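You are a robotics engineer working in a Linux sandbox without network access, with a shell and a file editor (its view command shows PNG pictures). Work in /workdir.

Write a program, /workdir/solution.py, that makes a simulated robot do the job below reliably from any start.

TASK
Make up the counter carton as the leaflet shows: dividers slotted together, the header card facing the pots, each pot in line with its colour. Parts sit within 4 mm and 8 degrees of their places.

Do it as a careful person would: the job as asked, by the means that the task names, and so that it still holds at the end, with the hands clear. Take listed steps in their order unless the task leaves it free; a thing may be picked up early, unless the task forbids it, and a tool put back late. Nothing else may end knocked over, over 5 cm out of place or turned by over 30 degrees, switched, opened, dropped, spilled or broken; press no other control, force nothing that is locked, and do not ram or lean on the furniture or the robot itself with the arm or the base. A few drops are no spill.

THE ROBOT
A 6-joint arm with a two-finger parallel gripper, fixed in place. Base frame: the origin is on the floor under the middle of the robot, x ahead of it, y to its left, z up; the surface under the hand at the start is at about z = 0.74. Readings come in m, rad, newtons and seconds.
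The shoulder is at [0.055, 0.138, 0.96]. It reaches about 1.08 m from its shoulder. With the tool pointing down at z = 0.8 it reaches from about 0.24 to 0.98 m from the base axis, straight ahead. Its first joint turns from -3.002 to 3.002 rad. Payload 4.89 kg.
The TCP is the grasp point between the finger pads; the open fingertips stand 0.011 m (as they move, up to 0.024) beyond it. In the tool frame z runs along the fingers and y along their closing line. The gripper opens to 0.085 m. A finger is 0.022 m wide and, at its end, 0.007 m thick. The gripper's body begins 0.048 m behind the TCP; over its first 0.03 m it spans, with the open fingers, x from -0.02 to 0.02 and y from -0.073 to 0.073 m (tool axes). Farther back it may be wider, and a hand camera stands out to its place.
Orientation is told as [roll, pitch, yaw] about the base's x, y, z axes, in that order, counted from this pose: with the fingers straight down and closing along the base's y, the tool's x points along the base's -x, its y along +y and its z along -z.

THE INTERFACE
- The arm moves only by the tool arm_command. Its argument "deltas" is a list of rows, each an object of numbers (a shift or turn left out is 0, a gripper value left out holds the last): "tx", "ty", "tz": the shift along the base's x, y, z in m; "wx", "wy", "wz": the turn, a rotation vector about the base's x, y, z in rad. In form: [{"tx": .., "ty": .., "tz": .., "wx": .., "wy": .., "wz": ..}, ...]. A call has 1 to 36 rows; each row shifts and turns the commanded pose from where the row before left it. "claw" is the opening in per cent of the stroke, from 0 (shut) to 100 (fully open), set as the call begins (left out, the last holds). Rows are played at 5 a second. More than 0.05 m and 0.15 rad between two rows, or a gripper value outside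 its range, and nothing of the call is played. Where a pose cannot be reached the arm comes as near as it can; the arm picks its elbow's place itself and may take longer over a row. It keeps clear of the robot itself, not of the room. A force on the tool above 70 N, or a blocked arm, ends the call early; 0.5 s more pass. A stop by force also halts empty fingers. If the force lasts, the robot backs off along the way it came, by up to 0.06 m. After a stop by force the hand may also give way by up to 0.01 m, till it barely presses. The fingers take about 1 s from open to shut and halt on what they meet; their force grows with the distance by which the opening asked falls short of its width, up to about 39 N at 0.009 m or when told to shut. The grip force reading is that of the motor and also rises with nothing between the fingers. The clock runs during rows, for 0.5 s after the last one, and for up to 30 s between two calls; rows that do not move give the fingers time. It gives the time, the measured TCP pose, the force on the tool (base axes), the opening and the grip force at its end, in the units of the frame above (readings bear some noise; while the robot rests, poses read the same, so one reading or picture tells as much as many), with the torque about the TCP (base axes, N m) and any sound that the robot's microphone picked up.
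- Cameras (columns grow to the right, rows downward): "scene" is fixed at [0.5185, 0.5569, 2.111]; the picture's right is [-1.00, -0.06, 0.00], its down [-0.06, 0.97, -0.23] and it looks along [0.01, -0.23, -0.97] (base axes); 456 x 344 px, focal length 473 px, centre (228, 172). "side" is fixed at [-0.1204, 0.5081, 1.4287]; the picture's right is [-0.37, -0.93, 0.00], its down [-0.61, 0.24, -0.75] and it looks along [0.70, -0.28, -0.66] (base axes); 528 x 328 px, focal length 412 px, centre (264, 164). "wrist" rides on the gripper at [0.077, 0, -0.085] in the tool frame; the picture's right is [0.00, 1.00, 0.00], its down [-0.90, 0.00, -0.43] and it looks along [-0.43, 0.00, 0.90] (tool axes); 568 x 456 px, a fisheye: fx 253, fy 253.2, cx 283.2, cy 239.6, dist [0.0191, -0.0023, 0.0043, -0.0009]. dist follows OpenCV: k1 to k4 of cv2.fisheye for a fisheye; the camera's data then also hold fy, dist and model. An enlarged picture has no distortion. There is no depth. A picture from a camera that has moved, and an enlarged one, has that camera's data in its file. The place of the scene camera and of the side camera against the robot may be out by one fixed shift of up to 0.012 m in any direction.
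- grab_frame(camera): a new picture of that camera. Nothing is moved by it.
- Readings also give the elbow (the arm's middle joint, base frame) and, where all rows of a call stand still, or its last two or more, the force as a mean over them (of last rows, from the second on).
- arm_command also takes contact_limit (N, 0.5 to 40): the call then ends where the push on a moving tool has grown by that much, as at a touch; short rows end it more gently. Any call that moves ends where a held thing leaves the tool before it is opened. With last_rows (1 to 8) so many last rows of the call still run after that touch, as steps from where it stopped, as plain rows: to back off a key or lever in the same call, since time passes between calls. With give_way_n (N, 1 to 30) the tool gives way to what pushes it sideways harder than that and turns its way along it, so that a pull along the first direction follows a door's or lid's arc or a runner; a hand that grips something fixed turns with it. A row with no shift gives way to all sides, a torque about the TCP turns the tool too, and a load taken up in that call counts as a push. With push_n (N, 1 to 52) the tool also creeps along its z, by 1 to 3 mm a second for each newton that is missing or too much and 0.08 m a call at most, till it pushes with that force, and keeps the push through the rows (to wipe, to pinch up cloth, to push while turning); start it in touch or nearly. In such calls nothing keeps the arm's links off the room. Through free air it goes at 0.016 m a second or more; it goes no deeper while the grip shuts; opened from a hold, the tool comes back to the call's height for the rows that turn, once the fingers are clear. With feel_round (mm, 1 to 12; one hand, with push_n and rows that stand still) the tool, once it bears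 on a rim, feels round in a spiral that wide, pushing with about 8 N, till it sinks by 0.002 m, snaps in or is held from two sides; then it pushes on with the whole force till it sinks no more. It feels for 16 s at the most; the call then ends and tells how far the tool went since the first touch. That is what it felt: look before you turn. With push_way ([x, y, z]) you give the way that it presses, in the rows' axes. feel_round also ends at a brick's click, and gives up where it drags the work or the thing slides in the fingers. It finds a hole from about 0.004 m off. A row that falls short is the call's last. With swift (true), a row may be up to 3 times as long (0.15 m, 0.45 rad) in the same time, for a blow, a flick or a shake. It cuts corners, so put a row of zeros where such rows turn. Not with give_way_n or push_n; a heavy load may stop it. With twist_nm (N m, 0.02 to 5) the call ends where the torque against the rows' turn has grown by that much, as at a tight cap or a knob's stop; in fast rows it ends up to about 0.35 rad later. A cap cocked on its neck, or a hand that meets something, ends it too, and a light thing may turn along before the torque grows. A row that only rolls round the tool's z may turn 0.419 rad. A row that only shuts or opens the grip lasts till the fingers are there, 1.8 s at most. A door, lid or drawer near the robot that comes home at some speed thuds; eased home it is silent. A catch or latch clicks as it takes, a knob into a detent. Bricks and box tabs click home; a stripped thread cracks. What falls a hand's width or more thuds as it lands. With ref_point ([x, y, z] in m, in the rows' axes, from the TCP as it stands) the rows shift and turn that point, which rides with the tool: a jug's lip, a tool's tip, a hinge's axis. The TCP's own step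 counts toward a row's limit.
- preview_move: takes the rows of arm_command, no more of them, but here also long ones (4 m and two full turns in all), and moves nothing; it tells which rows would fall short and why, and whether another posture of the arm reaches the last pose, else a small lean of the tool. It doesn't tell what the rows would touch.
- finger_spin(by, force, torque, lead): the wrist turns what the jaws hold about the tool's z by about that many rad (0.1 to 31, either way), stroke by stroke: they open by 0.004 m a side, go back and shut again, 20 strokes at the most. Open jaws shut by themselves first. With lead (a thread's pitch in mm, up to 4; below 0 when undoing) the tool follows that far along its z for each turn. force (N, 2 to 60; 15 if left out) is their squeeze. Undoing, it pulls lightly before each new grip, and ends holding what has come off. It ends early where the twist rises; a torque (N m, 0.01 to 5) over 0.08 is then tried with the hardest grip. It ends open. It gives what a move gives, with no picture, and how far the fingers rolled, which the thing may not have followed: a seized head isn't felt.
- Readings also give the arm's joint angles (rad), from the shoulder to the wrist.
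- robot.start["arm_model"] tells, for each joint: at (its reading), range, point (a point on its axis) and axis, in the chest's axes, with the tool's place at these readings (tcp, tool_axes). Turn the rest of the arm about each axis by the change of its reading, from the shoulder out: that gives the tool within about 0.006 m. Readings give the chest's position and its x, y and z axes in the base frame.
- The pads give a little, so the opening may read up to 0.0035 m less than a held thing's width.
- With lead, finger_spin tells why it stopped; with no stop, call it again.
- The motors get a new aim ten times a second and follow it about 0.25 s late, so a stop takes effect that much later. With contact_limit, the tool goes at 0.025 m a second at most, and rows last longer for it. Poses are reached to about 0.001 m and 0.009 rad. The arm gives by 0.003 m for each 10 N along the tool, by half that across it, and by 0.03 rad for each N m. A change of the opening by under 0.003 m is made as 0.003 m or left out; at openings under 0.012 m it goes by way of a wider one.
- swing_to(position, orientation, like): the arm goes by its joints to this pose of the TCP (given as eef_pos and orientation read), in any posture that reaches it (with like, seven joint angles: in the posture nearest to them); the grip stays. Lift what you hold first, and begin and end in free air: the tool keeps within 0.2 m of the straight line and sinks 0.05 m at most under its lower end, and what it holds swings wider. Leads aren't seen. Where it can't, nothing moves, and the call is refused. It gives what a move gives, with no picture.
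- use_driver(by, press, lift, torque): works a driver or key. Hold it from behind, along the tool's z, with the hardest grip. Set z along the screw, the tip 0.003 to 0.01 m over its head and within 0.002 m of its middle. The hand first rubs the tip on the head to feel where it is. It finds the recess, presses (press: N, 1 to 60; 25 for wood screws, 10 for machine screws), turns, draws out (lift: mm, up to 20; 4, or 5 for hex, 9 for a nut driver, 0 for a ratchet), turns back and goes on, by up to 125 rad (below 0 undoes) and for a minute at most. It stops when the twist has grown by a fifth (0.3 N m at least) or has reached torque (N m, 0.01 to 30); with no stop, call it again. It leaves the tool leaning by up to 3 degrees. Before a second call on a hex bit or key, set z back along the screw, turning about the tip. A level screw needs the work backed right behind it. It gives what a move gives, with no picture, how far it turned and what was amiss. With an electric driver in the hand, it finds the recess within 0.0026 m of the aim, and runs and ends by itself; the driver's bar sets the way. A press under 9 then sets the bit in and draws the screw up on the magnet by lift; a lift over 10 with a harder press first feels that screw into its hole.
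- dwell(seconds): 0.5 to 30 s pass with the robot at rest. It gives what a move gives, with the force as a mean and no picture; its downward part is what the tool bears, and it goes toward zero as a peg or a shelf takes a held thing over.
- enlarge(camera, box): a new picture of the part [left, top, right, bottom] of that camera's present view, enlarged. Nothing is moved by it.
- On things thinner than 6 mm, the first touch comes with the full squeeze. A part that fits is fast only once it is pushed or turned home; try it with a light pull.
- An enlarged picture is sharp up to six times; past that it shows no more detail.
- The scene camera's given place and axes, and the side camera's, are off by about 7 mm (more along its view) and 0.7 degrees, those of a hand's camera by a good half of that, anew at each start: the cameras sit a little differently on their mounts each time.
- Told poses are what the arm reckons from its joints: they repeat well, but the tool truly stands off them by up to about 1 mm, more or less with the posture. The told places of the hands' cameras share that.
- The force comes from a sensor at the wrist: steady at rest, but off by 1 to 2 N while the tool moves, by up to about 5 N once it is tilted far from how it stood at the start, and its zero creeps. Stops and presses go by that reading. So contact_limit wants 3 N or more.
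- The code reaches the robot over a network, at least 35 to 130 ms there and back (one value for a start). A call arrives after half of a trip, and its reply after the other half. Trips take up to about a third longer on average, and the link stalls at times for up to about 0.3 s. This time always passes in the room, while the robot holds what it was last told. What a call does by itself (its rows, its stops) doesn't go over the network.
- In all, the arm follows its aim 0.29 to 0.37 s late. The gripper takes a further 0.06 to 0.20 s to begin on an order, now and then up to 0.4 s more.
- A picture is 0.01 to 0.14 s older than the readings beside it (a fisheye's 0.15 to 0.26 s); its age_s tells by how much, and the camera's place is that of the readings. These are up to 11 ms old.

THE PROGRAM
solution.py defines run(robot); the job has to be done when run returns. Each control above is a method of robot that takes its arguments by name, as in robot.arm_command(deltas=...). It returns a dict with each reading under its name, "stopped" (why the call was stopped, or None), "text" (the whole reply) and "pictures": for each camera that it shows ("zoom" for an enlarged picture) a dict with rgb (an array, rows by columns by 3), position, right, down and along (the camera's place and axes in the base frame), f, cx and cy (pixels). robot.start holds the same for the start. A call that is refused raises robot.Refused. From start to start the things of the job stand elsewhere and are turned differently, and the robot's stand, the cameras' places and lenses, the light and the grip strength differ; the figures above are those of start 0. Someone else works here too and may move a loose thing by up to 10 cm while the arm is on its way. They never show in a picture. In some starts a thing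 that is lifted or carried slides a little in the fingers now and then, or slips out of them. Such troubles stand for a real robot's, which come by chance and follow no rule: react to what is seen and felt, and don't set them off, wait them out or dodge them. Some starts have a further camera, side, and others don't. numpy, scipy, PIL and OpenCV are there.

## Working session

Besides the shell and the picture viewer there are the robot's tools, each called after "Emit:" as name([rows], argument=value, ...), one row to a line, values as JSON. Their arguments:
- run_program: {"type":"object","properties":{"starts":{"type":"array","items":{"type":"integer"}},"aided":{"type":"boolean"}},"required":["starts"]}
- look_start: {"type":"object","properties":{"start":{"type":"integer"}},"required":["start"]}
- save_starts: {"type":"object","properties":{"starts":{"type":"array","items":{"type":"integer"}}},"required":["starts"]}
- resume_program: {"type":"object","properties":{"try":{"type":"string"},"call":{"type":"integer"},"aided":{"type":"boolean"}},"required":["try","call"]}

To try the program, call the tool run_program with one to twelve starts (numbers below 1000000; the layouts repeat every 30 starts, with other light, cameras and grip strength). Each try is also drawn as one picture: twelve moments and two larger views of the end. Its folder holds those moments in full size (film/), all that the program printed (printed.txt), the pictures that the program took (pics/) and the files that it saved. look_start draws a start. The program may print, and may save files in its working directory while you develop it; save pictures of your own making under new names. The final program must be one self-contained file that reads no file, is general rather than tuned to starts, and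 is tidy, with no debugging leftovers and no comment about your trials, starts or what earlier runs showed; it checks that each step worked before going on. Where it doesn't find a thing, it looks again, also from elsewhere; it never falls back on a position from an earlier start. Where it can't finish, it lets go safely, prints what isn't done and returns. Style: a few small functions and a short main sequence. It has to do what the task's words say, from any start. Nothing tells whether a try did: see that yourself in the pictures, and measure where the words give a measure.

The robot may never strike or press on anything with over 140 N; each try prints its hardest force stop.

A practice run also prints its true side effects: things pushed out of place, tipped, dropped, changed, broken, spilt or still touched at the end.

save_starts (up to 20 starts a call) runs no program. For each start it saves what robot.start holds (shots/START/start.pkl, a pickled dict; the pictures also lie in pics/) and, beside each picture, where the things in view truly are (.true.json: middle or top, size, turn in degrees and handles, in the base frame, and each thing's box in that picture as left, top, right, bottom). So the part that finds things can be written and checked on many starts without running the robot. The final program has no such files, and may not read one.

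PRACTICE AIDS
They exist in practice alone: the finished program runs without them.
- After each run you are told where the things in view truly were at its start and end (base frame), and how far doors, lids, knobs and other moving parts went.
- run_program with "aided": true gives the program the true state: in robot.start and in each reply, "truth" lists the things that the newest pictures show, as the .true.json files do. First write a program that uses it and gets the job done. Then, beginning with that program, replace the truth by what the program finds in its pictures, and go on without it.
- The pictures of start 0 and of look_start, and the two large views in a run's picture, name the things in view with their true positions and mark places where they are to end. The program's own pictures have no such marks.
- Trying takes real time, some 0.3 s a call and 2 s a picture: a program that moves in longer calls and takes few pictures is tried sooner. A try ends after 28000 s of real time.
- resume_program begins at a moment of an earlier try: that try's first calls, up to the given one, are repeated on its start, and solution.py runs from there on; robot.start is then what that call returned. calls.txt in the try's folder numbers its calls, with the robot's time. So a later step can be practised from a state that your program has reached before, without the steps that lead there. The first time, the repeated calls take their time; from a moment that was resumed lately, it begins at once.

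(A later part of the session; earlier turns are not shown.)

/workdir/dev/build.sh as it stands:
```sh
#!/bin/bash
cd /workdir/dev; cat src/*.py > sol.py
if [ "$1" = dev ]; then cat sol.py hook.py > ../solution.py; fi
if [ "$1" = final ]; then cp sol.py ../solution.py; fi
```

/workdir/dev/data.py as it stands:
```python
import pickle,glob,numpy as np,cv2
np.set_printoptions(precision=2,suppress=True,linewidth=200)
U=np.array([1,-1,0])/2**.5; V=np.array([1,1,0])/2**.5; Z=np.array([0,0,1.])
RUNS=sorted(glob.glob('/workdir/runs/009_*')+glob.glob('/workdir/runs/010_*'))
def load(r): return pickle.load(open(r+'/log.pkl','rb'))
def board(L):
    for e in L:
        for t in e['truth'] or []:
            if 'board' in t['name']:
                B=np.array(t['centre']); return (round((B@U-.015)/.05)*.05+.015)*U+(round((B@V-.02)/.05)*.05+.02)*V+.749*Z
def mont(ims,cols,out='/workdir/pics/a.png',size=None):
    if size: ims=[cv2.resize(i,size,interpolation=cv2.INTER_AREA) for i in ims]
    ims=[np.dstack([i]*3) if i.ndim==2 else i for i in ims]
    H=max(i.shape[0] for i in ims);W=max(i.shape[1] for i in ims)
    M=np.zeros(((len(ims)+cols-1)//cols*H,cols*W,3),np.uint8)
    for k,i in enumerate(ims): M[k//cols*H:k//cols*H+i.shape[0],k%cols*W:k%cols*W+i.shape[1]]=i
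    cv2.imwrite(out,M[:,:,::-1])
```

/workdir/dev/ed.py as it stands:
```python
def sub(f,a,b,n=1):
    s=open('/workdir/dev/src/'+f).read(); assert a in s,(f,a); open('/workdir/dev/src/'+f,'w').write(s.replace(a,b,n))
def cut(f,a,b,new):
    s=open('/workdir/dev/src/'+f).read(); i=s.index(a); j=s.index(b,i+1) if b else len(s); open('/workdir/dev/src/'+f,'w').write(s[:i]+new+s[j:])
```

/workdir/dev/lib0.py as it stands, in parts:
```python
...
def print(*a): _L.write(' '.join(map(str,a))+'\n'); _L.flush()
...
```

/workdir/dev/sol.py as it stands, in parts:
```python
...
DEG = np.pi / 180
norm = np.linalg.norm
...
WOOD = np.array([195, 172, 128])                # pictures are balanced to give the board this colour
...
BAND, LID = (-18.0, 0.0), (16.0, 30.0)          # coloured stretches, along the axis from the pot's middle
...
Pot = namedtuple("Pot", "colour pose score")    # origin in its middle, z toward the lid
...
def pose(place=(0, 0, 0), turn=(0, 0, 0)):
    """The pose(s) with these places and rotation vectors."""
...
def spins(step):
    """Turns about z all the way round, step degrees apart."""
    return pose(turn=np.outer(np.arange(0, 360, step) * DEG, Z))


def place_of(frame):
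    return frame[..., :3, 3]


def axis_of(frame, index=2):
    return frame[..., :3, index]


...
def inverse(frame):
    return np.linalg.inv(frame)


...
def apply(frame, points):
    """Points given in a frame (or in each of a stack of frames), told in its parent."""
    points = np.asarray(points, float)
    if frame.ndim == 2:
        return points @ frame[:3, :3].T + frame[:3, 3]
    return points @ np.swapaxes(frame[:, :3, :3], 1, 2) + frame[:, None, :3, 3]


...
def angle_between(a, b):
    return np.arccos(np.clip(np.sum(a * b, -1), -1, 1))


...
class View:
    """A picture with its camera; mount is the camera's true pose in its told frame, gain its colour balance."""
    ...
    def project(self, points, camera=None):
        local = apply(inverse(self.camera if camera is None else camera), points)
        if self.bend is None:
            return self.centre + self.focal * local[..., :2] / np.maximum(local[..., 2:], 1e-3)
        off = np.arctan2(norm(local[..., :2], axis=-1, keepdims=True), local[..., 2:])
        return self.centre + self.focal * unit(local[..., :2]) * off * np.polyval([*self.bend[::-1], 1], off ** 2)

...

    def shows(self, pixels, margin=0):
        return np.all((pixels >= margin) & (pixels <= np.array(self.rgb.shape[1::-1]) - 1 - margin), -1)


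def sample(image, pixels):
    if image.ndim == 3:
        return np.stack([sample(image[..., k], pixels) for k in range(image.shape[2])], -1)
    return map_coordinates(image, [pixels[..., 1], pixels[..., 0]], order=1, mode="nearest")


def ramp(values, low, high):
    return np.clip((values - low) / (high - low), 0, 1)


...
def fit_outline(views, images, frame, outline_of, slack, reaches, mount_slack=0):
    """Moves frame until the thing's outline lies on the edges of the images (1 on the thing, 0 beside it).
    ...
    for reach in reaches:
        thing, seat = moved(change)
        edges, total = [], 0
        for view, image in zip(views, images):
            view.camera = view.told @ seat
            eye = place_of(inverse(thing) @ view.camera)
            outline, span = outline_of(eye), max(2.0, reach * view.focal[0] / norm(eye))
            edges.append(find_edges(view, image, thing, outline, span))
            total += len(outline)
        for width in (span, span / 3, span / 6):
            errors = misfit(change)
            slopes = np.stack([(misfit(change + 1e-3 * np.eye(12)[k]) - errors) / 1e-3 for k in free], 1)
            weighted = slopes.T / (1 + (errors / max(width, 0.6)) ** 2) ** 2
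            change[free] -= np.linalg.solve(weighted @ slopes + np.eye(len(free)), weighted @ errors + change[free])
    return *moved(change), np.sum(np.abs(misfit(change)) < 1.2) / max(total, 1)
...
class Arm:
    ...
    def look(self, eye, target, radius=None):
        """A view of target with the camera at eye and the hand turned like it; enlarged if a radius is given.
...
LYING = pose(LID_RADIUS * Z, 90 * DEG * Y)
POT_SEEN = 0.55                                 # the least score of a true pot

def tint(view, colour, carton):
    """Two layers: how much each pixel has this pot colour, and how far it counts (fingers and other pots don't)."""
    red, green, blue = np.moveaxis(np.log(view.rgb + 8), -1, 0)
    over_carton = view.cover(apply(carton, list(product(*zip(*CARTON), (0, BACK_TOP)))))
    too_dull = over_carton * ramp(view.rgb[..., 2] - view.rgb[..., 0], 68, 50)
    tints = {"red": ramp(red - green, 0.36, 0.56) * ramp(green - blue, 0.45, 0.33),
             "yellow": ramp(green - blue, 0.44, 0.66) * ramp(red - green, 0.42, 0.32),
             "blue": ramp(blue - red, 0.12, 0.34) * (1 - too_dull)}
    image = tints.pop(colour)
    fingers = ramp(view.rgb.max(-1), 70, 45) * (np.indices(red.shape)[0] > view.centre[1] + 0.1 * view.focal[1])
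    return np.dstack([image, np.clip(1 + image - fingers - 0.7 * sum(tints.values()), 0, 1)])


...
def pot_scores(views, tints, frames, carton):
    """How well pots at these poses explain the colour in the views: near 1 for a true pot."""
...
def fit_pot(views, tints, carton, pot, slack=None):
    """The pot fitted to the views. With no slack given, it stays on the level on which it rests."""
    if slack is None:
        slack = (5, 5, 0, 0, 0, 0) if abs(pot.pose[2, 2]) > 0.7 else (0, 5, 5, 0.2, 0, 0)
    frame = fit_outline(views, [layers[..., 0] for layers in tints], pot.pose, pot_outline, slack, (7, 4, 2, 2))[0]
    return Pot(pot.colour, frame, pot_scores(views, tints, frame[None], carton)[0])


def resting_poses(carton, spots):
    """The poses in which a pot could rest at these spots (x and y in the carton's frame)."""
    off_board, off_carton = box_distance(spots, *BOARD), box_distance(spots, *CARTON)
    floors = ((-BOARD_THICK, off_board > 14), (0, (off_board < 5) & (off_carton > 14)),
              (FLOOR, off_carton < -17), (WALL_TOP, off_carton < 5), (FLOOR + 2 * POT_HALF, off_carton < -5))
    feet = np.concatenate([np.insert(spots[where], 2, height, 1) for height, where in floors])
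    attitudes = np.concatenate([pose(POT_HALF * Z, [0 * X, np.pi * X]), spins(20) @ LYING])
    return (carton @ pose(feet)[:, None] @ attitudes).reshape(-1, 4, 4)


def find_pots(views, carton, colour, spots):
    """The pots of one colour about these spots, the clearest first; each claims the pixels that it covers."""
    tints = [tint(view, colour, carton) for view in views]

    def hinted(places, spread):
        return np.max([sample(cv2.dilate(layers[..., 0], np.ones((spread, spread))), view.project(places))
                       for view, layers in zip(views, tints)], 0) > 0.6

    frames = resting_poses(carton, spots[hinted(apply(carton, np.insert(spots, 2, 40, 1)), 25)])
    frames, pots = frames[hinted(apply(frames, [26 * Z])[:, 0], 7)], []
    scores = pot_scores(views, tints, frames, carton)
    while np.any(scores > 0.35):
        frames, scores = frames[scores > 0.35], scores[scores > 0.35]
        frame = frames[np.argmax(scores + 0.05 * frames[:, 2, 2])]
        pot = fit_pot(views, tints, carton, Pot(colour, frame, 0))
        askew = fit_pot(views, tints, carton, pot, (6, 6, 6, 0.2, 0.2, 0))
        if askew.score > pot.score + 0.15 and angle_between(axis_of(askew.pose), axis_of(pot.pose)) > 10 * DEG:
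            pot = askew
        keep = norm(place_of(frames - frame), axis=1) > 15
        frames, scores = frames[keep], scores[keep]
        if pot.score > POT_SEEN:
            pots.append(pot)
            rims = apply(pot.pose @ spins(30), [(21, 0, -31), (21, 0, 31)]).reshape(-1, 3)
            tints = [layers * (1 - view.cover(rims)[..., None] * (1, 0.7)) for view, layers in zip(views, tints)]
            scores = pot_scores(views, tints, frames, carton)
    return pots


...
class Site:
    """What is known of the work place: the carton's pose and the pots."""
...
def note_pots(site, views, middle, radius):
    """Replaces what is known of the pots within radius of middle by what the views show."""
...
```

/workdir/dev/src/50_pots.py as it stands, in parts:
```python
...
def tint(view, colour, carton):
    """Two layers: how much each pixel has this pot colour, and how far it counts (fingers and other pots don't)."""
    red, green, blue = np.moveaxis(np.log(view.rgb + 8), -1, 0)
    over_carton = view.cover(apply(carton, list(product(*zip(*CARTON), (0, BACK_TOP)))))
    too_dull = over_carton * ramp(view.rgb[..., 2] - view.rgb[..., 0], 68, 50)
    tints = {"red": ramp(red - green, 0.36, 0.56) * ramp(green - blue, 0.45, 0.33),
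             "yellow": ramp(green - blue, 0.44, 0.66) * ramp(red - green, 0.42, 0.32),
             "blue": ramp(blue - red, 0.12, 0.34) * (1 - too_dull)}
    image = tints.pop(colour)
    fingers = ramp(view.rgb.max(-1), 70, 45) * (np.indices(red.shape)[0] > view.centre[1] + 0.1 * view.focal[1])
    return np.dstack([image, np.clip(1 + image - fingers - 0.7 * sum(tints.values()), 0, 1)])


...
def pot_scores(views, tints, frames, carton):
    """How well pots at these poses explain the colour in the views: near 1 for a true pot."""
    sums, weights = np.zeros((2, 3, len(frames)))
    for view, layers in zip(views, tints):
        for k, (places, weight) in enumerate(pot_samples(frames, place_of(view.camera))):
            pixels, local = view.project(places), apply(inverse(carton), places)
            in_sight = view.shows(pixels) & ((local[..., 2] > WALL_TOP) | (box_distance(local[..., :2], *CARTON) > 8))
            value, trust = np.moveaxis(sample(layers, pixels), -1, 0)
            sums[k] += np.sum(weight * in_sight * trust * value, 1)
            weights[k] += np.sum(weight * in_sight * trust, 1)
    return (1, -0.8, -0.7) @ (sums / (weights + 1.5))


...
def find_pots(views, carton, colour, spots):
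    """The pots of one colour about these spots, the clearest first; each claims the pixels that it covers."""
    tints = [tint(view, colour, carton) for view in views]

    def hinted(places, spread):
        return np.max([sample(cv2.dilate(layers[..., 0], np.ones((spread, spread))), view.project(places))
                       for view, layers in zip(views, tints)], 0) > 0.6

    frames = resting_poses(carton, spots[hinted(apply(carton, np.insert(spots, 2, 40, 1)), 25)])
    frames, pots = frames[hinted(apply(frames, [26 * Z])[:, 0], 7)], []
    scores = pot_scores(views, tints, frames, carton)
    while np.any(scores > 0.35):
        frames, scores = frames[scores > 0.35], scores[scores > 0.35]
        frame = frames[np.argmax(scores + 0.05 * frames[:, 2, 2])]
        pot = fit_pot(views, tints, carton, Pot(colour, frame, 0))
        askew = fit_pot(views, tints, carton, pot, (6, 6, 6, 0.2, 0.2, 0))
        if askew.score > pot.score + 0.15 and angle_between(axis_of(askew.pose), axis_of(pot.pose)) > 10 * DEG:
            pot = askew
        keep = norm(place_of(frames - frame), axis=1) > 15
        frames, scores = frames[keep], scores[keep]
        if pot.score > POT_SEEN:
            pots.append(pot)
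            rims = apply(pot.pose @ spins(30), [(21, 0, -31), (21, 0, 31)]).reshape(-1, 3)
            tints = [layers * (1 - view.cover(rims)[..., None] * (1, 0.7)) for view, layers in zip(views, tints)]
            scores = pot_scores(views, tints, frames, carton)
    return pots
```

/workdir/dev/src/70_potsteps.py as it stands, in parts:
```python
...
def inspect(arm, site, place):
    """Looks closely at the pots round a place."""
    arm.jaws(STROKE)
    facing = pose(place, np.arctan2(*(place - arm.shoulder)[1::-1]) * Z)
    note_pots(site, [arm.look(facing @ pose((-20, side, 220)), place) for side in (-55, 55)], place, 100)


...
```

```bash
cd /workdir; sed -n '/> survey/,$p' runs/013_start56/log.txt | grep -v " pic\|> refit\|> plan\|> pick\|claw\|> lower\|< move\|inspect" | cut -c1-130 | head -120
```

```text
 > survey () #170
 < survey None 16.4s
     = red[329.8 101.3  30.2] tilt0 s0.91 err[-0. -1.  0.] t0
     = red[246.5 -45.3  30.2] tilt0 s0.93 err[-1.  0.  0.] t0
     = red[  50.2 -169.2   30.2] tilt0 s0.64 err[ 0. -0.  0.] t0
     = blue[135.9 -42.6  30.2] tilt0 s0.93 err[-1. -0.  0.] t0
     = blue[334.8 -91.3  30.2] tilt0 s0.85 err[2. 0. 0.] t0
     = blue[442.5 -90.7  10.2] tilt90 s0.95 err[ 0. -0.  1.] t90
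     = yellow[160.5 115.3  30.2] tilt0 s0.77 err[-0. -1.  0.] t0
 > move_pot (red[  50.2 -169.2   30.2] tilt0 s0.64 err[ 0. -0.  0.] t0, <[-54.8  47.3  34.2] [ 0.  0. -0.]>) #181
     < plan_grasp <[ 0.  0. 34.] [ 0.  0. 45.]> 0.6s
     < refit red[  51.4 -168.5   30.2] tilt0 s0.91 err[1. 1. 0.] t0 0.1s
     #187 {'contact_limit': 5} [  51.2 -168.6   64.7] F [0.9, 0.4, 0.7] gap 0.0545 None 
     < refit red[  49.7 -169.1   30.2] tilt0 s0.92 err[-0.  0.  0.] t0 0.1s
   < plan_rest <[-54.8  47.3  34.2] [ 0.  0. 30.]> 0.0s
     #194 {'contact_limit': 5} [-54.9  48.9  68.8] F [0.4, -0.2, 0.9] gap 0.0377 stopped in row 23: the force on the tool changed 
   < lower_pot True 0.0s
     = red[-55.1  48.9  34.2] tilt0 s0.96 err[0. 1. 0.] t0
 > move_pot (red[246.5 -45.3  30.2] tilt0 s0.93 err[-1.  0.  0.] t0, <[-54.8   0.3  34.2] [ 0.  0. -0.]>) #202
     < plan_grasp <[ 0.  0. 34.] [ 0.  0. 40.]> 0.6s
     < refit red[248.  -44.7  30.2] tilt0 s0.91 err[1. 1. 0.] t0 0.1s
     #208 {'contact_limit': 5} [248.2 -44.9  64.2] F [0.3, -0.1, 1.1] gap 0.0545 None 
     < refit red[246.9 -45.4  30.2] tilt0 s0.92 err[-0.  0.  0.] t0 0.1s
   < plan_rest <[-54.8   0.3  34.2] [ 0.  0. 36.]> 0.0s
     #215 {'contact_limit': 5} [-54.3   2.2  68. ] F [0.5, 0.3, 0.9] gap 0.0377 stopped in row 23: the force on the tool changed b
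   < lower_pot True 0.0s
     = red[-54.9  49.2  34.2] tilt0 s0.96 err[1. 1. 0.] t0
     = red[-55.3   1.1  34.2] tilt0 s0.95 err[-0.  1.  0.] t0
 > move_pot (red[329.8 101.3  30.2] tilt0 s0.91 err[-0. -1.  0.] t0, <[-54.9 -46.7  34.2] [ 0.  0. -0.]>) #223
     < plan_grasp <[-2.4 -2.9 33.3] [  8.7 -18.7  49.5]> 0.3s
     < refit red[329.7 100.9  30.2] tilt0 s0.92 err[-0. -1.  0.] t0 0.1s
     #229 {'contact_limit': 5} [326.9  98.2  63.6] F [-0.3, -0.3, 0.8] gap 0.0545 None 
     < refit red[329.6 100.8  30.2] tilt0 s0.90 err[-0. -2.  0.] t0 0.1s
   < plan_rest <[ 200.1 -169.7   30.2] [  0.   0. -20.]> 0.2s
     #234 {} [ 230.6 -100.4  161.6] F [-0.1, 0.8, 0.8] gap 0.03 stopped in row 6: the held thing left the tool; the commande ['hea
   ! lower_pot Setback('a move was stopped')
 ! move_pot Setback('a move was stopped')
 > survey () #236
 < survey None 16.2s
     = red[-55.3  49.   34.2] tilt0 s0.84 err[0. 1. 0.] t0
     = red[-54.9   1.8  34.2] tilt0 s0.87 err[-0.  1.  0.] t0
     = red[271.5 -20.6  30.2] tilt0 s0.91 err[-0. -0.  0.] t0
     = blue[135.8 -43.2  30.2] tilt0 s0.94 err[-1. -1.  0.] t0
     = blue[332.4 -91.4  30.2] tilt0 s0.92 err[-0. -0.  0.] t0
     = blue[442.6 -91.   10.2] tilt90 s0.95 err[ 0. -0.  1.] t90
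     = yellow[160.9 114.6  30.2] tilt0 s0.78 err[ 0. -1.  0.] t0
 > move_pot (red[271.5 -20.6  30.2] tilt0 s0.91 err[-0. -0.  0.] t0, <[-54.9 -46.7  34.2] [ 0.  0. -0.]>) #247
     < plan_grasp <[ 0.  0. 34.] [ 0.  0. 40.]> 0.5s
     < refit red[272.8 -20.2  30.2] tilt0 s0.92 err[1. 0. 0.] t0 0.1s
     #253 {'contact_limit': 5} [272.5 -20.2  64.2] F [0.1, 0.2, 0.9] gap 0.0545 None 
     < refit red[272.  -21.2  30.2] tilt0 s0.92 err[ 0. -1.  0.] t0 0.1s
     #256 {} [272.7 -20.  124.5] F [0.7, 0.5, 0.2] gap 0.0269 stopped in row 7: the held thing left the tool; the commande 
 ! move_pot Setback('a move was stopped')
 > survey () #258
 < survey None 16.2s
     = red[272.2 -20.9  30.2] tilt0 s0.92 err[ 0. -0.  0.] t0
     = red[-54.8  48.9  34.2] tilt0 s0.79 err[1. 1. 0.] t0
     = red[-54.8   1.5  34.2] tilt0 s0.82 err[0. 1. 0.] t0
     = blue[136.2 -43.1  30.2] tilt0 s0.95 err[-1. -1.  0.] t0
     = blue[332.8 -91.1  30.2] tilt0 s0.93 err[0. 0. 0.] t0
     = blue[442.6 -90.9  10.2] tilt90 s0.95 err[ 0. -0.  1.] t90
     = yellow[161.5 114.8  30.2] tilt0 s0.78 err[ 1. -1.  0.] t0
     = yellow[ 266.2 -160.    30.2] tilt0 s0.63 err[-0.  1.  0.] t0
 > move_pot (red[272.2 -20.9  30.2] tilt0 s0.92 err[ 0. -0.  0.] t0, <[-54.9 -46.7  34.2] [ 0.  0. -0.]>) #269
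     < plan_grasp <[ 0.  0. 34.] [ 0.  0. 40.]> 0.5s
     < refit red[273.  -19.9  30.2] tilt0 s0.91 err[1. 1. 0.] t0 0.1s
     #275 {'contact_limit': 5} [272.9 -19.6  63.9] F [1.0, 0.3, 0.7] gap 0.0535 None 
     < refit red[272.2 -21.1  30.2] tilt0 s0.92 err[ 0. -1.  0.] t0 0.1s
   < plan_rest <[-54.9 -46.7  34.2] [ 0.  0. 36.]> 0.0s
     #282 {'contact_limit': 5} [-54.5 -44.8  68.3] F [-0.3, 1.0, 0.4] gap 0.0372 stopped in row 23: the force on the tool changed 
   < lower_pot True 0.0s
     = red[-54.7  49.   34.2] tilt0 s0.96 err[1. 1. 0.] t0
     = red[-54.8 -46.   34.2] tilt0 s0.96 err[-0.  0.  0.] t0
     = red[-55.4   0.9  34.2] tilt0 s0.92 err[-1.  0.  0.] t0
 > move_pot (blue[136.2 -43.1  30.2] tilt0 s0.95 err[-1. -1.  0.] t0, <[ 0.2 47.3 34.2] [ 0.  0. -0.]>) #290
     < plan_grasp <[ 0.  0. 34.] [ 0.  0. 45.]> 0.7s
     < refit blue[138.4 -42.1  30.2] tilt0 s0.88 err[2. 0. 0.] t0 0.1s
     #296 {'contact_limit': 5} [138.4 -42.5  63.9] F [0.2, 0.3, 0.4] gap 0.054 None 
     < refit blue[138.2 -43.3  30.2] tilt0 s0.92 err[ 1. -1.  0.] t0 0.1s
   < plan_rest <[ 0.2 47.3 34.2] [0. 0. 3.]> 0.0s
     #303 {'contact_limit': 5} [ 0.9 47.4 68. ] F [0.6, 0.0, 1.1] gap 0.0372 stopped in row 23: the force on the tool changed by a
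   < lower_pot True 0.0s
     = red[-54.8 -45.9  34.2] tilt0 s0.96 err[-0.  0.  0.] t0
     = red[-55.1  49.2  34.2] tilt0 s0.96 err[0. 1. 0.] t0
     = red[-55.4   0.9  34.2] tilt0 s0.90 err[-1.  0.  0.] t0
     = blue[ 0.1 46.7 34.2] tilt0 s0.95 err[0. 0. 0.] t0
 > move_pot (blue[332.8 -91.1  30.2] tilt0 s0.93 err[0. 0. 0.] t0, <[ 0.2  0.3 34.2] [ 0.  0. -0.]>) #311
     < plan_grasp <[ 0.  0. 34.] [ 0.  0. 35.]> 0.6s
     < refit blue[334.6 -90.6  30.2] tilt0 s0.88 err[2. 1. 0.] t0 0.1s
     #317 {'contact_limit': 5} [334.8 -90.3  64.2] F [0.4, 0.3, 0.2] gap 0.0545 None 
     < refit blue[333.5 -91.7  30.2] tilt0 s0.92 err[ 1. -0.  0.] t0 0.1s
   < plan_rest <[ 0.2  0.3 34.2] [ 0.  0. 27.]> 0.0s
     #324 {'contact_limit': 5} [ 1.4  2.1 68.5] F [0.3, 0.1, 1.5] gap 0.0377 stopped in row 23: the force on the tool changed by a
   < lower_pot True 0.0s
     = red[-55.   49.   34.2] tilt0 s0.96 err[0. 1. 0.] t0
     = red[-54.9 -45.9  34.2] tilt0 s0.96 err[-0.  0.  0.] t0
     = red[-55.6   0.7  34.2] tilt0 s0.94 err[-1.  0.  0.] t0
     = blue[-0.1 46.8 34.2] tilt0 s0.95 err[0. 0. 0.] t0
     = blue[ 0.   0.3 34.2] tilt0 s0.92 err[-0. -0.  0.] t0
 > move_pot (blue[442.6 -90.9  10.2] tilt90 s0.95 err[ 0. -0.  1.] t90, <[  0.1 -46.7  34.2] [ 0.  0. -0.]>) #332
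     < plan_grasp <[-15.7  -1.4  20.2] [  4.4 -99.9   3.7]> 0.3s
     < refit blue[442.9 -91.4  10.2] tilt90 s0.84 err[ 1. -1.  1.] t90 0.1s
     #338 {'contact_limit': 5} [463.  -91.9  26. ] F [-0.3, 0.1, 0.5] gap 0.054 None 
     < refit blue[442.6 -91.4  10.2] tilt90 s0.75 err[ 0. -1.  1.] t90 0.1s
   < plan_rest <[275.2   5.3  19.2] [ 43.4  83.4 -50.5]> 0.5s
     #345 {'contact_limit': 5} [285.1 -12.4  35.4] F [0.5, 1.5, 0.9] gap 0.0377 stopped in row 23: the force on the tool changed b
   < lower_pot True 0.0s
     = blue[282.9  -9.3  19.2] tilt90 s0.84 err[  8. -14.   0.] t90
 > move_pot (blue[282.9  -9.3  19.2] tilt90 s0.84 err[  8. -14.   0.] t90, <[  0.1 -46.7  34.2] [ 0.  0. -0.]>) #355
     < plan_grasp <[-15.    1.3  28.5] [ -3.1 -70.   -4.4]> 0.3s
     < refit blue[283.   -9.1  19.2] tilt90 s0.58 err[  8. -14.   0.] t90 0.1s
     #361 {'contact_limit': 5} [268.4  15.3  33.7] F [-0.4, 2.2, 0.7] gap 0.054 None 
     < refit blue[283.1  -9.   19.2] tilt90 s0.69 err[  8. -14.   0.] t90 0.1s
   < plan_rest <[325.2   5.3  19.2] [ 49.9  78.3 -42.9]> 0.4s
     #368 {'contact_limit': 5} [339.7 -19.1  34.3] F [0.0, -1.3, -0.7] gap 0.0377 stopped in row 23: the force on the tool changed
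   < lower_pot True 0.0s
     = blue[333.   -9.4  19.2] tilt90 s0.85 err[ 0. -0.  0.] t90
 > move_pot (blue[333.   -9.4  19.2] tilt90 s0.85 err[ 0. -0.  0.] t90, <[  0.1 -46.7  34.2] [ 0.  0. -0.]>) #376
     < plan_grasp <[-15.2   2.7  27.1] [ -6.5 -74.8  -8.5]> 0.3s
     < refit blue[332.9  -9.5  19.2] tilt90 s0.88 err[ 0. -0.  0.] t90 0.1s
```

```bash
cd /workdir; grep -n "left the\|^ *! move" runs/013_start56/log.txt | cut -c1-150; grep -n "> move_pot" runs/013_start56/log.txt | cut -c1-100; cd dev; cat > v1.py <<'E'
from data import *
from sol import *
D=pickle.load(open('../runs/013_start56/log.pkl','rb')); L=D['log']
S=[e for e in L if e['tag']=='survey'][:5]; I=[e for e in L if e['tag']=='inspect' and 345<e['n']<356]; R=[e for e in L if e['tag'].endswith('refit') and 332<e['n']<345]
mont([e['pic']['rgb'] for e in S+I+R],3)
E
python v1.py
```

```text
230:     #234 {} [ 230.6 -100.4  161.6] F [-0.1, 0.8, 0.8] gap 0.03 stopped in row 6: the held thing left the tool; the commande ['heard: thud']
232: ! move_pot Setback('a move was stopped')
262:     #256 {} [272.7 -20.  124.5] F [0.7, 0.5, 0.2] gap 0.0269 stopped in row 7: the held thing left the tool; the commande 
264: ! move_pot Setback('a move was stopped')
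524:     #450 {} [336.5 -13.8 161.3] F [-0.1, -1.7, 0.1] gap 0.0305 stopped in row 25: the held thing left the tool; the command ['heard: thud']
526: ! move_pot Setback('a move was stopped')
556: ! move_pot Setback('a blue pot is not where it was')
677:     #558 {} [ 54.5  46.4 161.1] F [-0.6, -0.7, 0.2] gap 0.0305 stopped in row 5: the held thing left the tool; the commande ['heard: thud']
679: ! move_pot Setback('a move was stopped')
850: ! move_pot Setback("the hand can't get at a yellow pot")
873: ! move_pot Setback("the hand can't get at a yellow pot")
1065: ! move_pot Setback("the hand can't get at a yellow pot")
1153: ! move_pot Setback("the hand can't get at a yellow pot")
158: > move_pot (red[  50.2 -169.2   30.2] tilt0 s0.64 err[ 0. -0.  0.] t0, <[-54.8  47.3  34.2] [ 0
185: > move_pot (red[246.5 -45.3  30.2] tilt0 s0.93 err[-1.  0.  0.] t0, <[-54.8   0.3  34.2] [ 0.  
213: > move_pot (red[329.8 101.3  30.2] tilt0 s0.91 err[-0. -1.  0.] t0, <[-54.9 -46.7  34.2] [ 0.  
249: > move_pot (red[271.5 -20.6  30.2] tilt0 s0.91 err[-0. -0.  0.] t0, <[-54.9 -46.7  34.2] [ 0.  
282: > move_pot (red[272.2 -20.9  30.2] tilt0 s0.92 err[ 0. -0.  0.] t0, <[-54.9 -46.7  34.2] [ 0.  
311: > move_pot (blue[136.2 -43.1  30.2] tilt0 s0.95 err[-1. -1.  0.] t0, <[ 0.2 47.3 34.2] [ 0.  0.
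341: > move_pot (blue[332.8 -91.1  30.2] tilt0 s0.93 err[0. 0. 0.] t0, <[ 0.2  0.3 34.2] [ 0.  0. -0
372: > move_pot (blue[442.6 -90.9  10.2] tilt90 s0.95 err[ 0. -0.  1.] t90, <[  0.1 -46.7  34.2] [ 0
399: > move_pot (blue[282.9  -9.3  19.2] tilt90 s0.84 err[  8. -14.   0.] t90, <[  0.1 -46.7  34.2] 
426: > move_pot (blue[333.   -9.4  19.2] tilt90 s0.85 err[ 0. -0.  0.] t90, <[  0.1 -46.7  34.2] [ 0
453: > move_pot (blue[332.5  -6.5  19.2] tilt90 s0.93 err[  8. -12.   0.] t90, <[  0.1 -46.7  34.2] 
480: > move_pot (blue[332.6  -9.7  19.2] tilt90 s0.84 err[1. 0. 0.] t90, <[  0.1 -46.7  34.2] [ 0.  
507: > move_pot (blue[332.7  -6.7  19.2] tilt90 s0.93 err[  7. -13.   0.] t90, <[  0.1 -46.7  34.2] 
543: > move_pot (blue[326.9  15.5  19.2] tilt90 s0.83 err[-15.   7.   0.] t90, <[  0.1 -46.7  34.2] 
574: > move_pot (blue[316.2  79.5  19.2] tilt90 s0.84 err[1. 0. 0.] t90, <[  0.1 -46.7  34.2] [ 0.  
601: > move_pot (blue[324.    4.7  19.2] tilt90 s0.83 err[0. 1. 0.] t90, <[  0.1 -46.7  34.2] [ 0.  
628: > move_pot (blue[299.9   4.7  30.2] tilt0 s0.96 err[-1. -1.  0.] t0, <[  0.1 -46.7  34.2] [ 0. 
660: > move_pot (yellow[160.7 115.5  30.2] tilt0 s0.77 err[-0. -0.  0.] t0, <[55.2 47.3 34.2] [ 0.  
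696: > move_pot (yellow[106.1  80.5  30.2] tilt0 s0.77 err[ 0. -1.  0.] t0, <[55.2 47.3 34.2] [ 0.  
778: > move_pot (yellow[ 266.  -160.4   30.2] tilt0 s0.56 err[-0.  0.  0.] t0, <[55.2  0.3 34.2] [ 0
845: > move_pot (yellow[18.2 25.6 34.2] tilt180 s0.60 err[-36. -22.   0.] t0, <[55.2  0.3 34.2] [ 0.
868: > move_pot (yellow[22.3 20.7 34.2] tilt180 s0.68 err[-33.  20.   0.] t0, <[55.2  0.3 34.2] [ 0.
1060: > move_pot (yellow[25.4 18.3 34.2] tilt180 s0.70 err[-30.  18.   0.] t0, <[55.2  0.3 34.2] [ 0
1148: > move_pot (yellow[21.4 22.7 34.2] tilt180 s0.67 err[-34.  22.   0.] t0, <[55.2  0.3 34.2] [ 0
```

View /workdir/pics/a.png

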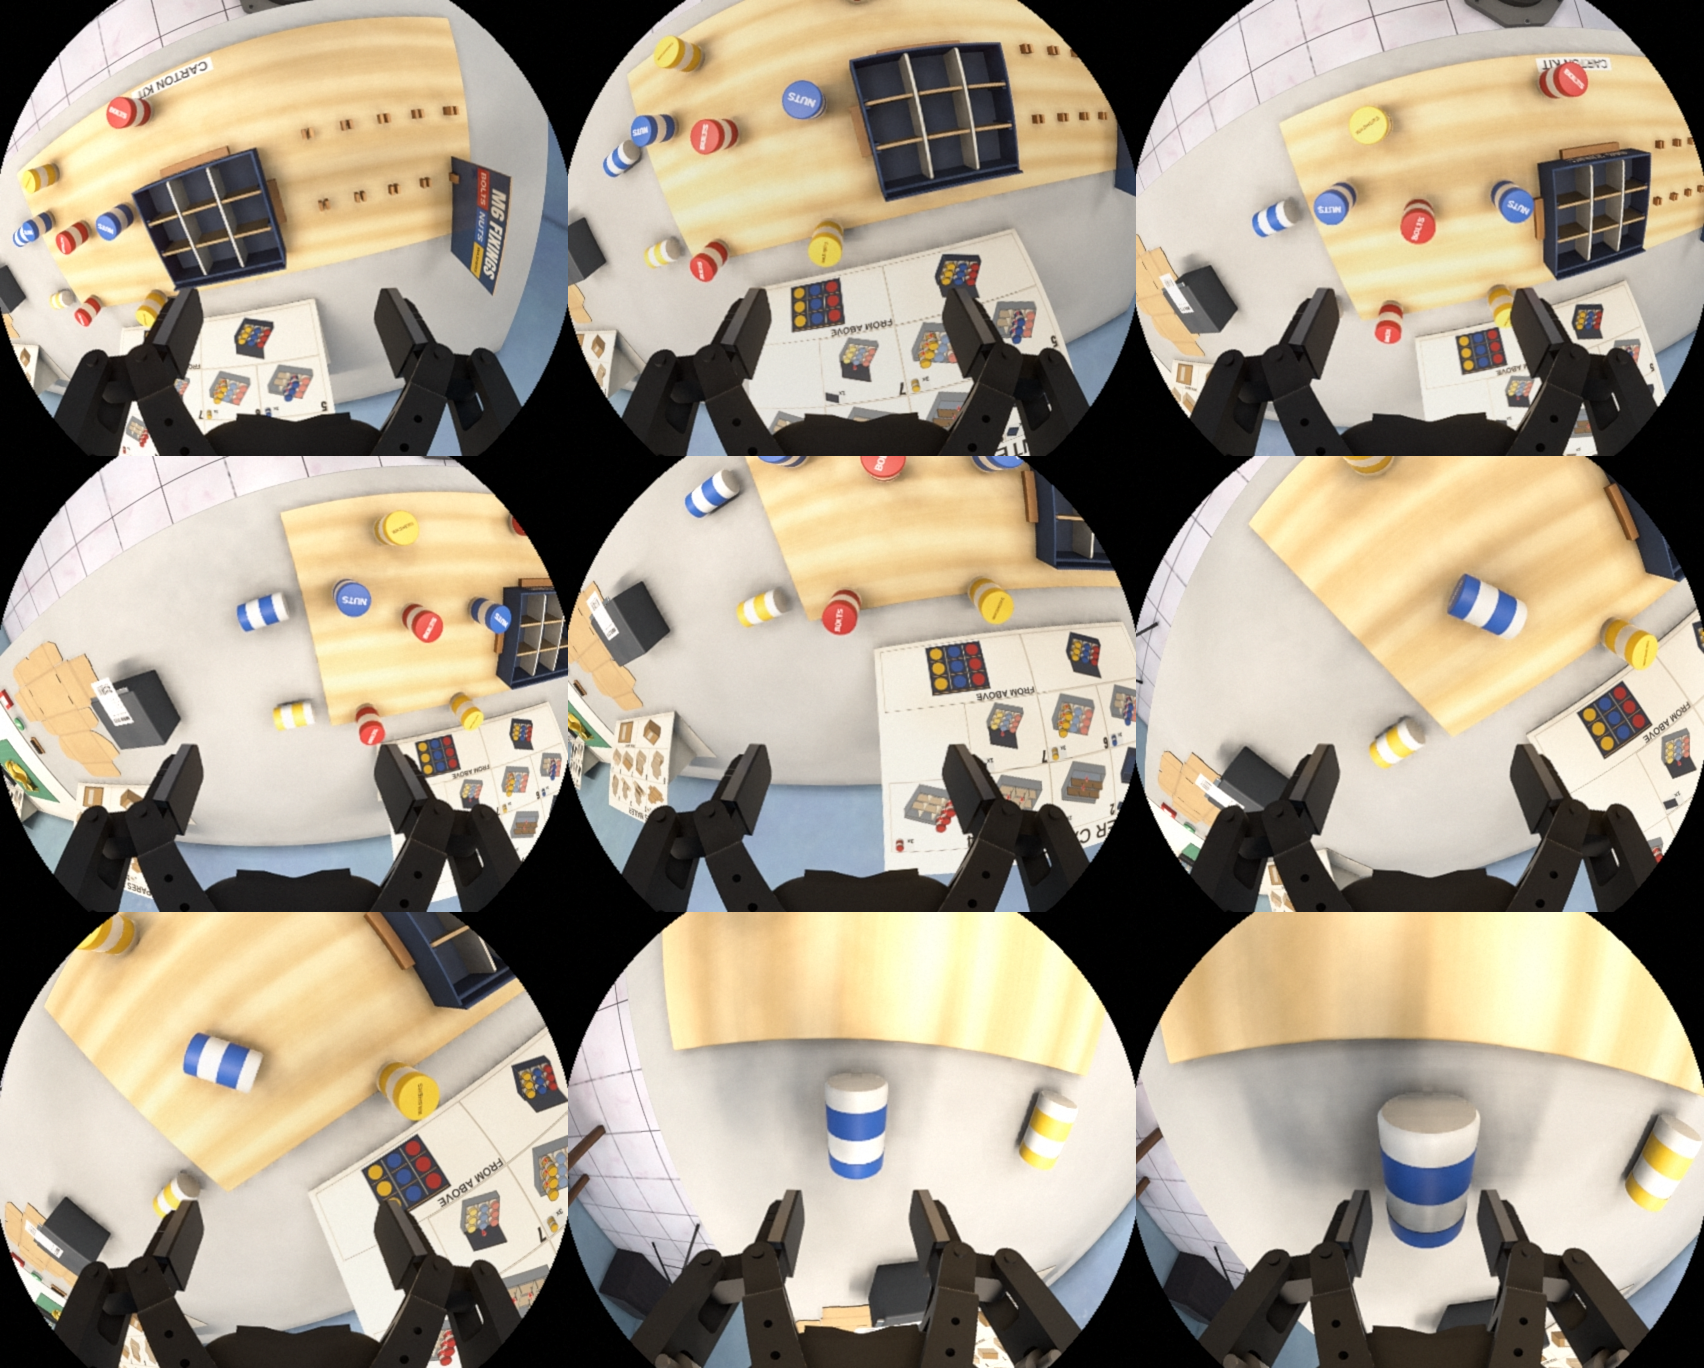

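```bash
cd /workdir/dev; cat > v1.py <<'E'
from data import *
from sol import *
D=pickle.load(open('../runs/013_start56/log.pkl','rb')); L=D['log']; c,m,_=D['cal']
for e in [e for e in L if e['tag']=='calibrate' and e['cam']=='zoom'][:8]:
    v=View(e['pic'],m); w=sample(v.rgb,v.project(apply(c@spins(3),[135*X])[:,0])); print(np.percentile(w,[15,50,85],axis=0).round().tolist())
S=[e for e in L if e['tag']=='survey'][:5]
for e in S:
    v=View(e['pic'],m); eye=place_of(v.camera)
    P=np.concatenate([apply(c,[(266+12,-160+8,60),(266-10,-160-10,60),(160,115+13,60),(443-9,78,28),(443+23,78,29),(300,0,0),(150,-120,0),(520,0,-9)])])
    print(sample(v.rgb,v.project(P)).round().astype(int).tolist())
im=S[0]['pic']['rgb'].max(-1); print([ (x,int(np.argmax(im[:,x]>60))) for x in (0,20,60,100,140,500,560)]); print(S[0]['pic']['cx'],S[0]['pic']['cy'],S[0]['pic']['f'])
print(S[0]['pic']['rgb'][320,150:205:3].max(-1))
E
python v1.py
```

```text
[[179.0, 151.0, 107.0], [205.0, 178.0, 128.0], [226.0, 195.0, 155.0]]
[[176.0, 151.0, 105.0], [216.0, 189.0, 136.0], [239.0, 203.0, 168.0]]
[[175.0, 147.0, 101.0], [199.0, 172.0, 125.0], [226.0, 190.0, 154.0]]
[[180.0, 154.0, 109.0], [207.0, 178.0, 129.0], [233.0, 198.0, 160.0]]
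[[150.0, 124.0, 90.0], [186.0, 163.0, 119.0], [211.0, 176.0, 144.0]]
[[149.0, 137.0, 96.0], [188.0, 156.0, 118.0], [207.0, 173.0, 133.0]]
[[169.0, 139.0, 97.0], [196.0, 170.0, 122.0], [225.0, 193.0, 157.0]]
[[163.0, 135.0, 93.0], [198.0, 177.0, 125.0], [226.0, 190.0, 153.0]]
[[255, 250, 155], [255, 249, 132], [251, 239, 123], [253, 247, 168], [252, 245, 191], [254, 235, 173], [255, 238, 178], [243, 235, 223]]
[[241, 226, 113], [242, 228, 119], [229, 209, 86], [233, 226, 128], [231, 222, 138], [233, 219, 166], [230, 199, 141], [220, 212, 202]]
[[244, 237, 147], [245, 235, 135], [231, 220, 119], [58, 51, 45], [92, 89, 90], [239, 224, 169], [231, 197, 139], [228, 220, 209]]
[[255, 241, 133], [255, 237, 121], [248, 230, 111], [253, 245, 137], [253, 246, 139], [253, 238, 179], [248, 214, 151], [242, 233, 222]]
[[147, 118, 80], [238, 200, 144], [243, 211, 74], [250, 235, 119], [250, 237, 124], [249, 222, 161], [226, 192, 142], [239, 230, 219]]
[(0, 169), (20, 114), (60, 52), (100, 13), (140, 0), (500, 45), (560, 148)]
283.2 239.6 253.0
[252 252  70  47  45  88  89  88  88  42  51  57  55  57  57  58  61  57 232]
```

```bash
cd /workdir/dev; python - <<'E'
from ed import *
sub('50_pots.py','ramp(green - blue, 0.44, 0.66) * ramp(red - green, 0.42, 0.32)','ramp(green - blue - 1.5 * (red - green), 0.22, 0.38)')
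sub('50_pots.py','ramp(view.rgb.max(-1), 70, 45)','ramp(view.rgb.max(-1), 115, 90)')
cut('30_view.py','    def shows(','def sample','''    def shows(self, pixels, margin=0):
        framed = np.all((pixels >= margin) & (pixels <= np.array(self.rgb.shape[1::-1]) - 1 - margin), -1)
        return framed if self.bend is None else framed & (norm(pixels - self.centre, axis=-1) < self.centre[0])


''')
cut('50_pots.py','    frame = fit_outline(views, [layers','def resting_poses','''    images = [layers[..., 0] for layers in tints]
    frame, _, share = fit_outline(views, images, pot.pose, pot_outline, slack, (7, 4, 2, 2))
    return Pot(pot.colour, frame, pot_scores(views, tints, frame[None], carton)[0] - 0.2 * (1 - share))


''')
sub('50_pots.py','''        pot = fit_pot(views, tints, carton, Pot(colour, frame, 0))
''','''        guesses = [frame, frame @ END_FOR_END] if abs(frame[2, 2]) < 0.5 else [frame]
        pot = max((fit_pot(views, tints, carton, Pot(colour, guess, 0)) for guess in guesses), key=lambda pot: pot.score)
''')
sub('50_pots.py','POT_SEEN = 0.55 ','END_FOR_END = pose((BAND[1] + LID[0]) * Z, np.pi * X)   # swaps band and lid, which look much alike\nPOT_SEEN = 0.55 ')
cut('50_pots.py','    def hinted','    frames = resting','''    def hinted(places, spread):
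        hints, looks = 0, 0.2
        for view, layers in zip(views, tints):
            pixels = view.project(places)
            weight = view.shows(pixels) * sample(layers[..., 1], pixels)
            hints += weight * sample(cv2.dilate(layers[..., 0], np.ones((spread, spread))), pixels)
            looks += weight
        return hints > 0.55 * looks

''')
sub('30_view.py','''            total += len(outline)
''','''            total += view.shows(view.project(apply(thing, outline[:, 0]))).sum()
''')
E
./build.sh; cat > t11.py <<'E'
from data import *
from sol import *
import sys,time,itertools
def loadrun(r):
    D=pickle.load(open(r+'/log.pkl','rb')); L=D['log']; c,m,C=D['cal']
    v=View([e for e in L if e['cam']=='zoom'][0]['pic'],m); g=WOOD/np.median(sample(v.rgb,v.project(apply(c@spins(3),[135*X])[:,0])),0)
    return L,c,m,g
def groups(L,tag):
    out=[]
    for e in L:
        if e['tag'].endswith(tag):
            if out and e['n']-out[-1][-1]['n']<=3 and (tag!='survey' or len(out[-1])<5): out[-1].append(e)
            else: out.append([e])
    return out
if __name__=='__main__':
  for r in sys.argv[3:]:
    L,c,m,g=loadrun(r); tag=sys.argv[1]
    for es in eval('groups(L,tag)['+sys.argv[2]+']'):
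        vs=[View(e['pic'],m,g) for e in es]; T={tuple(np.round(t['centre'],2)):t for e in es for t in e['truth'] if 'pot' in t['name']}
        site=Site(c); t0=time.time()
        mid=place_of(c) if tag=='survey' else np.mean([place_of(v.camera) for v in vs],0); R=1000 if tag=='survey' else 100
        note_pots(site,vs,mid,R); good=[];fp=[];err=[]
        for p in site.pots:
            k=min(T,key=lambda k:norm(np.array(k)*1000-place_of(p.pose))) if T else None
            d=norm(np.array(T[k]['centre'])*1000-place_of(p.pose)) if T else 99
            if d<6 and p.colour in T[k]['name'] and abs(angle_between(axis_of(p.pose),Z)/DEG-T[k]['tilt'])<10: good.append(p.score);err.append(d);T.pop(k)
            else: fp.append((p.colour[0],np.round(place_of(inverse(c)@p.pose)).astype(int).tolist(),round(float(p.score),2),round(float(p.pose[2,2]),1)))
        print(r[-6:],es[0]['n'],f'{time.time()-t0:.1f}s n={len(good)} min={min(good+[1]):.2f} err={max(err+[0]):.1f}','FP',fp,'MISS',[(t['name'][0],np.round(apply(inverse(c),np.array(k)*1000)).astype(int).tolist(),t['tilt']) for k,t in T.items() if norm((np.array(k)*1000-mid)[:2])<R])
E
export OMP_NUM_THREADS=1; python t11.py survey 0:14 ../runs/013_start56 > /tmp/a & python t11.py inspect : ../runs/013_start56; wait; cat /tmp/a
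```

```text
tart56 200 0.5s n=1 min=0.86 err=1.0 FP [] MISS []
tart56 221 0.7s n=2 min=0.83 err=1.4 FP [] MISS []
tart56 288 0.9s n=3 min=0.80 err=1.3 FP [] MISS []
tart56 309 1.0s n=4 min=0.78 err=1.3 FP [] MISS []
tart56 330 1.2s n=5 min=0.83 err=1.2 FP [] MISS []
tart56 352 0.4s n=1 min=0.75 err=0.3 FP [] MISS []
tart56 374 0.4s n=1 min=0.77 err=0.4 FP [] MISS []
tart56 395 0.4s n=0 min=1.00 err=0.0 FP [('b', [332, -6, 19], 0.8, 0.0)] MISS [('b', [321, 6, 21], 90)]
tart56 416 0.4s n=1 min=0.77 err=0.8 FP [] MISS []
tart56 437 0.4s n=0 min=1.00 err=0.0 FP [('b', [332, -7, 19], 0.8, 0.0)] MISS [('b', [321, 6, 21], 90)]
tart56 503 0.4s n=1 min=0.76 err=0.7 FP [] MISS []
tart56 524 0.3s n=1 min=0.91 err=1.3 FP [] MISS []
tart56 545 1.4s n=6 min=0.77 err=1.5 FP [] MISS []
tart56 590 1.7s n=7 min=0.83 err=1.6 FP [] MISS []
tart56 650 2.0s n=8 min=0.78 err=1.9 FP [] MISS []
tart56 173 6.3s n=9 min=0.67 err=2.3 FP [] MISS []
tart56 239 6.9s n=9 min=0.73 err=1.9 FP [] MISS []
tart56 261 7.0s n=9 min=0.66 err=2.0 FP [] MISS []
tart56 455 7.7s n=8 min=0.68 err=1.9 FP [('b', [327, 16, 19], 0.75, 0.0)] MISS [('b', [342, 13, 21], 90)]
tart56 476 5.9s n=9 min=0.71 err=1.7 FP [] MISS []
tart56 563 4.8s n=9 min=0.70 err=1.8 FP [] MISS []
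tart56 597 4.8s n=9 min=0.69 err=2.5 FP [] MISS []
tart56 610 4.7s n=9 min=0.67 err=2.1 FP [] MISS []
tart56 623 4.9s n=9 min=0.69 err=1.9 FP [] MISS []
tart56 657 5.5s n=9 min=0.70 err=1.7 FP [] MISS []
tart56 670 5.2s n=9 min=0.66 err=1.9 FP [] MISS []
tart56 683 5.6s n=9 min=0.68 err=2.0 FP [] MISS []
tart56 696 5.5s n=9 min=0.75 err=1.7 FP [] MISS []
tart56 709 8.3s n=9 min=0.72 err=2.0 FP [] MISS []
```

```bash
cd /workdir/dev; python - <<'E'
from ed import *
sub('50_pots.py','''    """Two layers: how much each pixel has this pot colour, and how far it counts (fingers and other pots don't)."""''','''    """Three layers: this pot colour, what can't be such a pot's white, and how far each pixel counts."""''')
sub('50_pots.py','''    return np.dstack([image, np.clip(''','''    not_white = np.maximum(image, ramp(red - blue, 0.24, 0.36) * ramp(view.rgb[..., 0], 110, 150))
    return np.dstack([image, not_white, np.clip(''')
sub('50_pots.py','''            value, trust = np.moveaxis(sample(layers, pixels), -1, 0)
            sums[k] += np.sum(weight * in_sight * trust * value, 1)
            weights[k] += np.sum(weight * in_sight * trust, 1)
''','''            weight = weight * in_sight * sample(layers[..., 2], pixels)
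            sums[k] += np.sum(weight * sample(layers[..., k % 2], pixels), 1)
            weights[k] += weight.sum(1)
''')
sub('50_pots.py','sample(layers[..., 1], pixels)','sample(layers[..., 2], pixels)')
sub('50_pots.py','* (1, 0.7))','* (1, 0, 0.7))')
sub('70_potsteps.py','''[arm.look(facing @ pose((-20, side, 220)), place) for side in (-55, 55)], place, 100)''','''[arm.look(facing @ pose((x, y, 220)), place) for x, y in ((20, -85), (-100, 0), (20, 85))], place, 100)''')
E
./build.sh dev; export OMP_NUM_THREADS=1; python t11.py survey 0:6 ../runs/013_start56 > /tmp/a & python t11.py inspect 3: ../runs/013_start56; wait; cat /tmp/a
```

```text
tart56 309 1.1s n=4 min=0.78 err=1.3 FP [] MISS []
tart56 330 1.4s n=5 min=0.82 err=1.2 FP [] MISS []
tart56 352 0.4s n=1 min=0.75 err=0.3 FP [] MISS []
tart56 374 0.4s n=1 min=0.73 err=0.4 FP [] MISS []
tart56 395 0.4s n=1 min=0.75 err=0.7 FP [] MISS []
tart56 416 0.4s n=1 min=0.73 err=0.8 FP [] MISS []
tart56 437 0.4s n=1 min=0.75 err=0.6 FP [] MISS []
tart56 503 0.4s n=1 min=0.75 err=0.7 FP [] MISS []
tart56 524 0.3s n=1 min=0.91 err=1.3 FP [] MISS []
tart56 545 1.5s n=6 min=0.77 err=1.5 FP [] MISS []
tart56 590 1.8s n=7 min=0.83 err=1.6 FP [] MISS []
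tart56 650 2.0s n=8 min=0.78 err=1.9 FP [] MISS []
tart56 173 5.9s n=6 min=0.57 err=2.2 FP [] MISS [('r', [243, -43, 31], 0), ('b', [335, -93, 31], 0), ('y', [158, 112, 31], 0)]
tart56 239 6.0s n=6 min=0.61 err=1.9 FP [] MISS [('r', [272, -15, 31], 0), ('y', [158, 112, 31], 0), ('y', [265, -163, 31], 0)]
tart56 261 6.4s n=6 min=0.66 err=2.0 FP [] MISS [('r', [272, -15, 31], 0), ('y', [158, 112, 31], 0), ('y', [265, -163, 31], 0)]
tart56 455 7.7s n=7 min=0.66 err=1.9 FP [] MISS [('y', [158, 112, 31], 0), ('y', [265, -163, 31], 0)]
tart56 476 7.2s n=7 min=0.71 err=1.7 FP [] MISS [('y', [158, 112, 31], 0), ('y', [265, -163, 31], 0)]
tart56 563 7.6s n=8 min=0.58 err=1.8 FP [] MISS [('y', [265, -163, 31], 0)]
```

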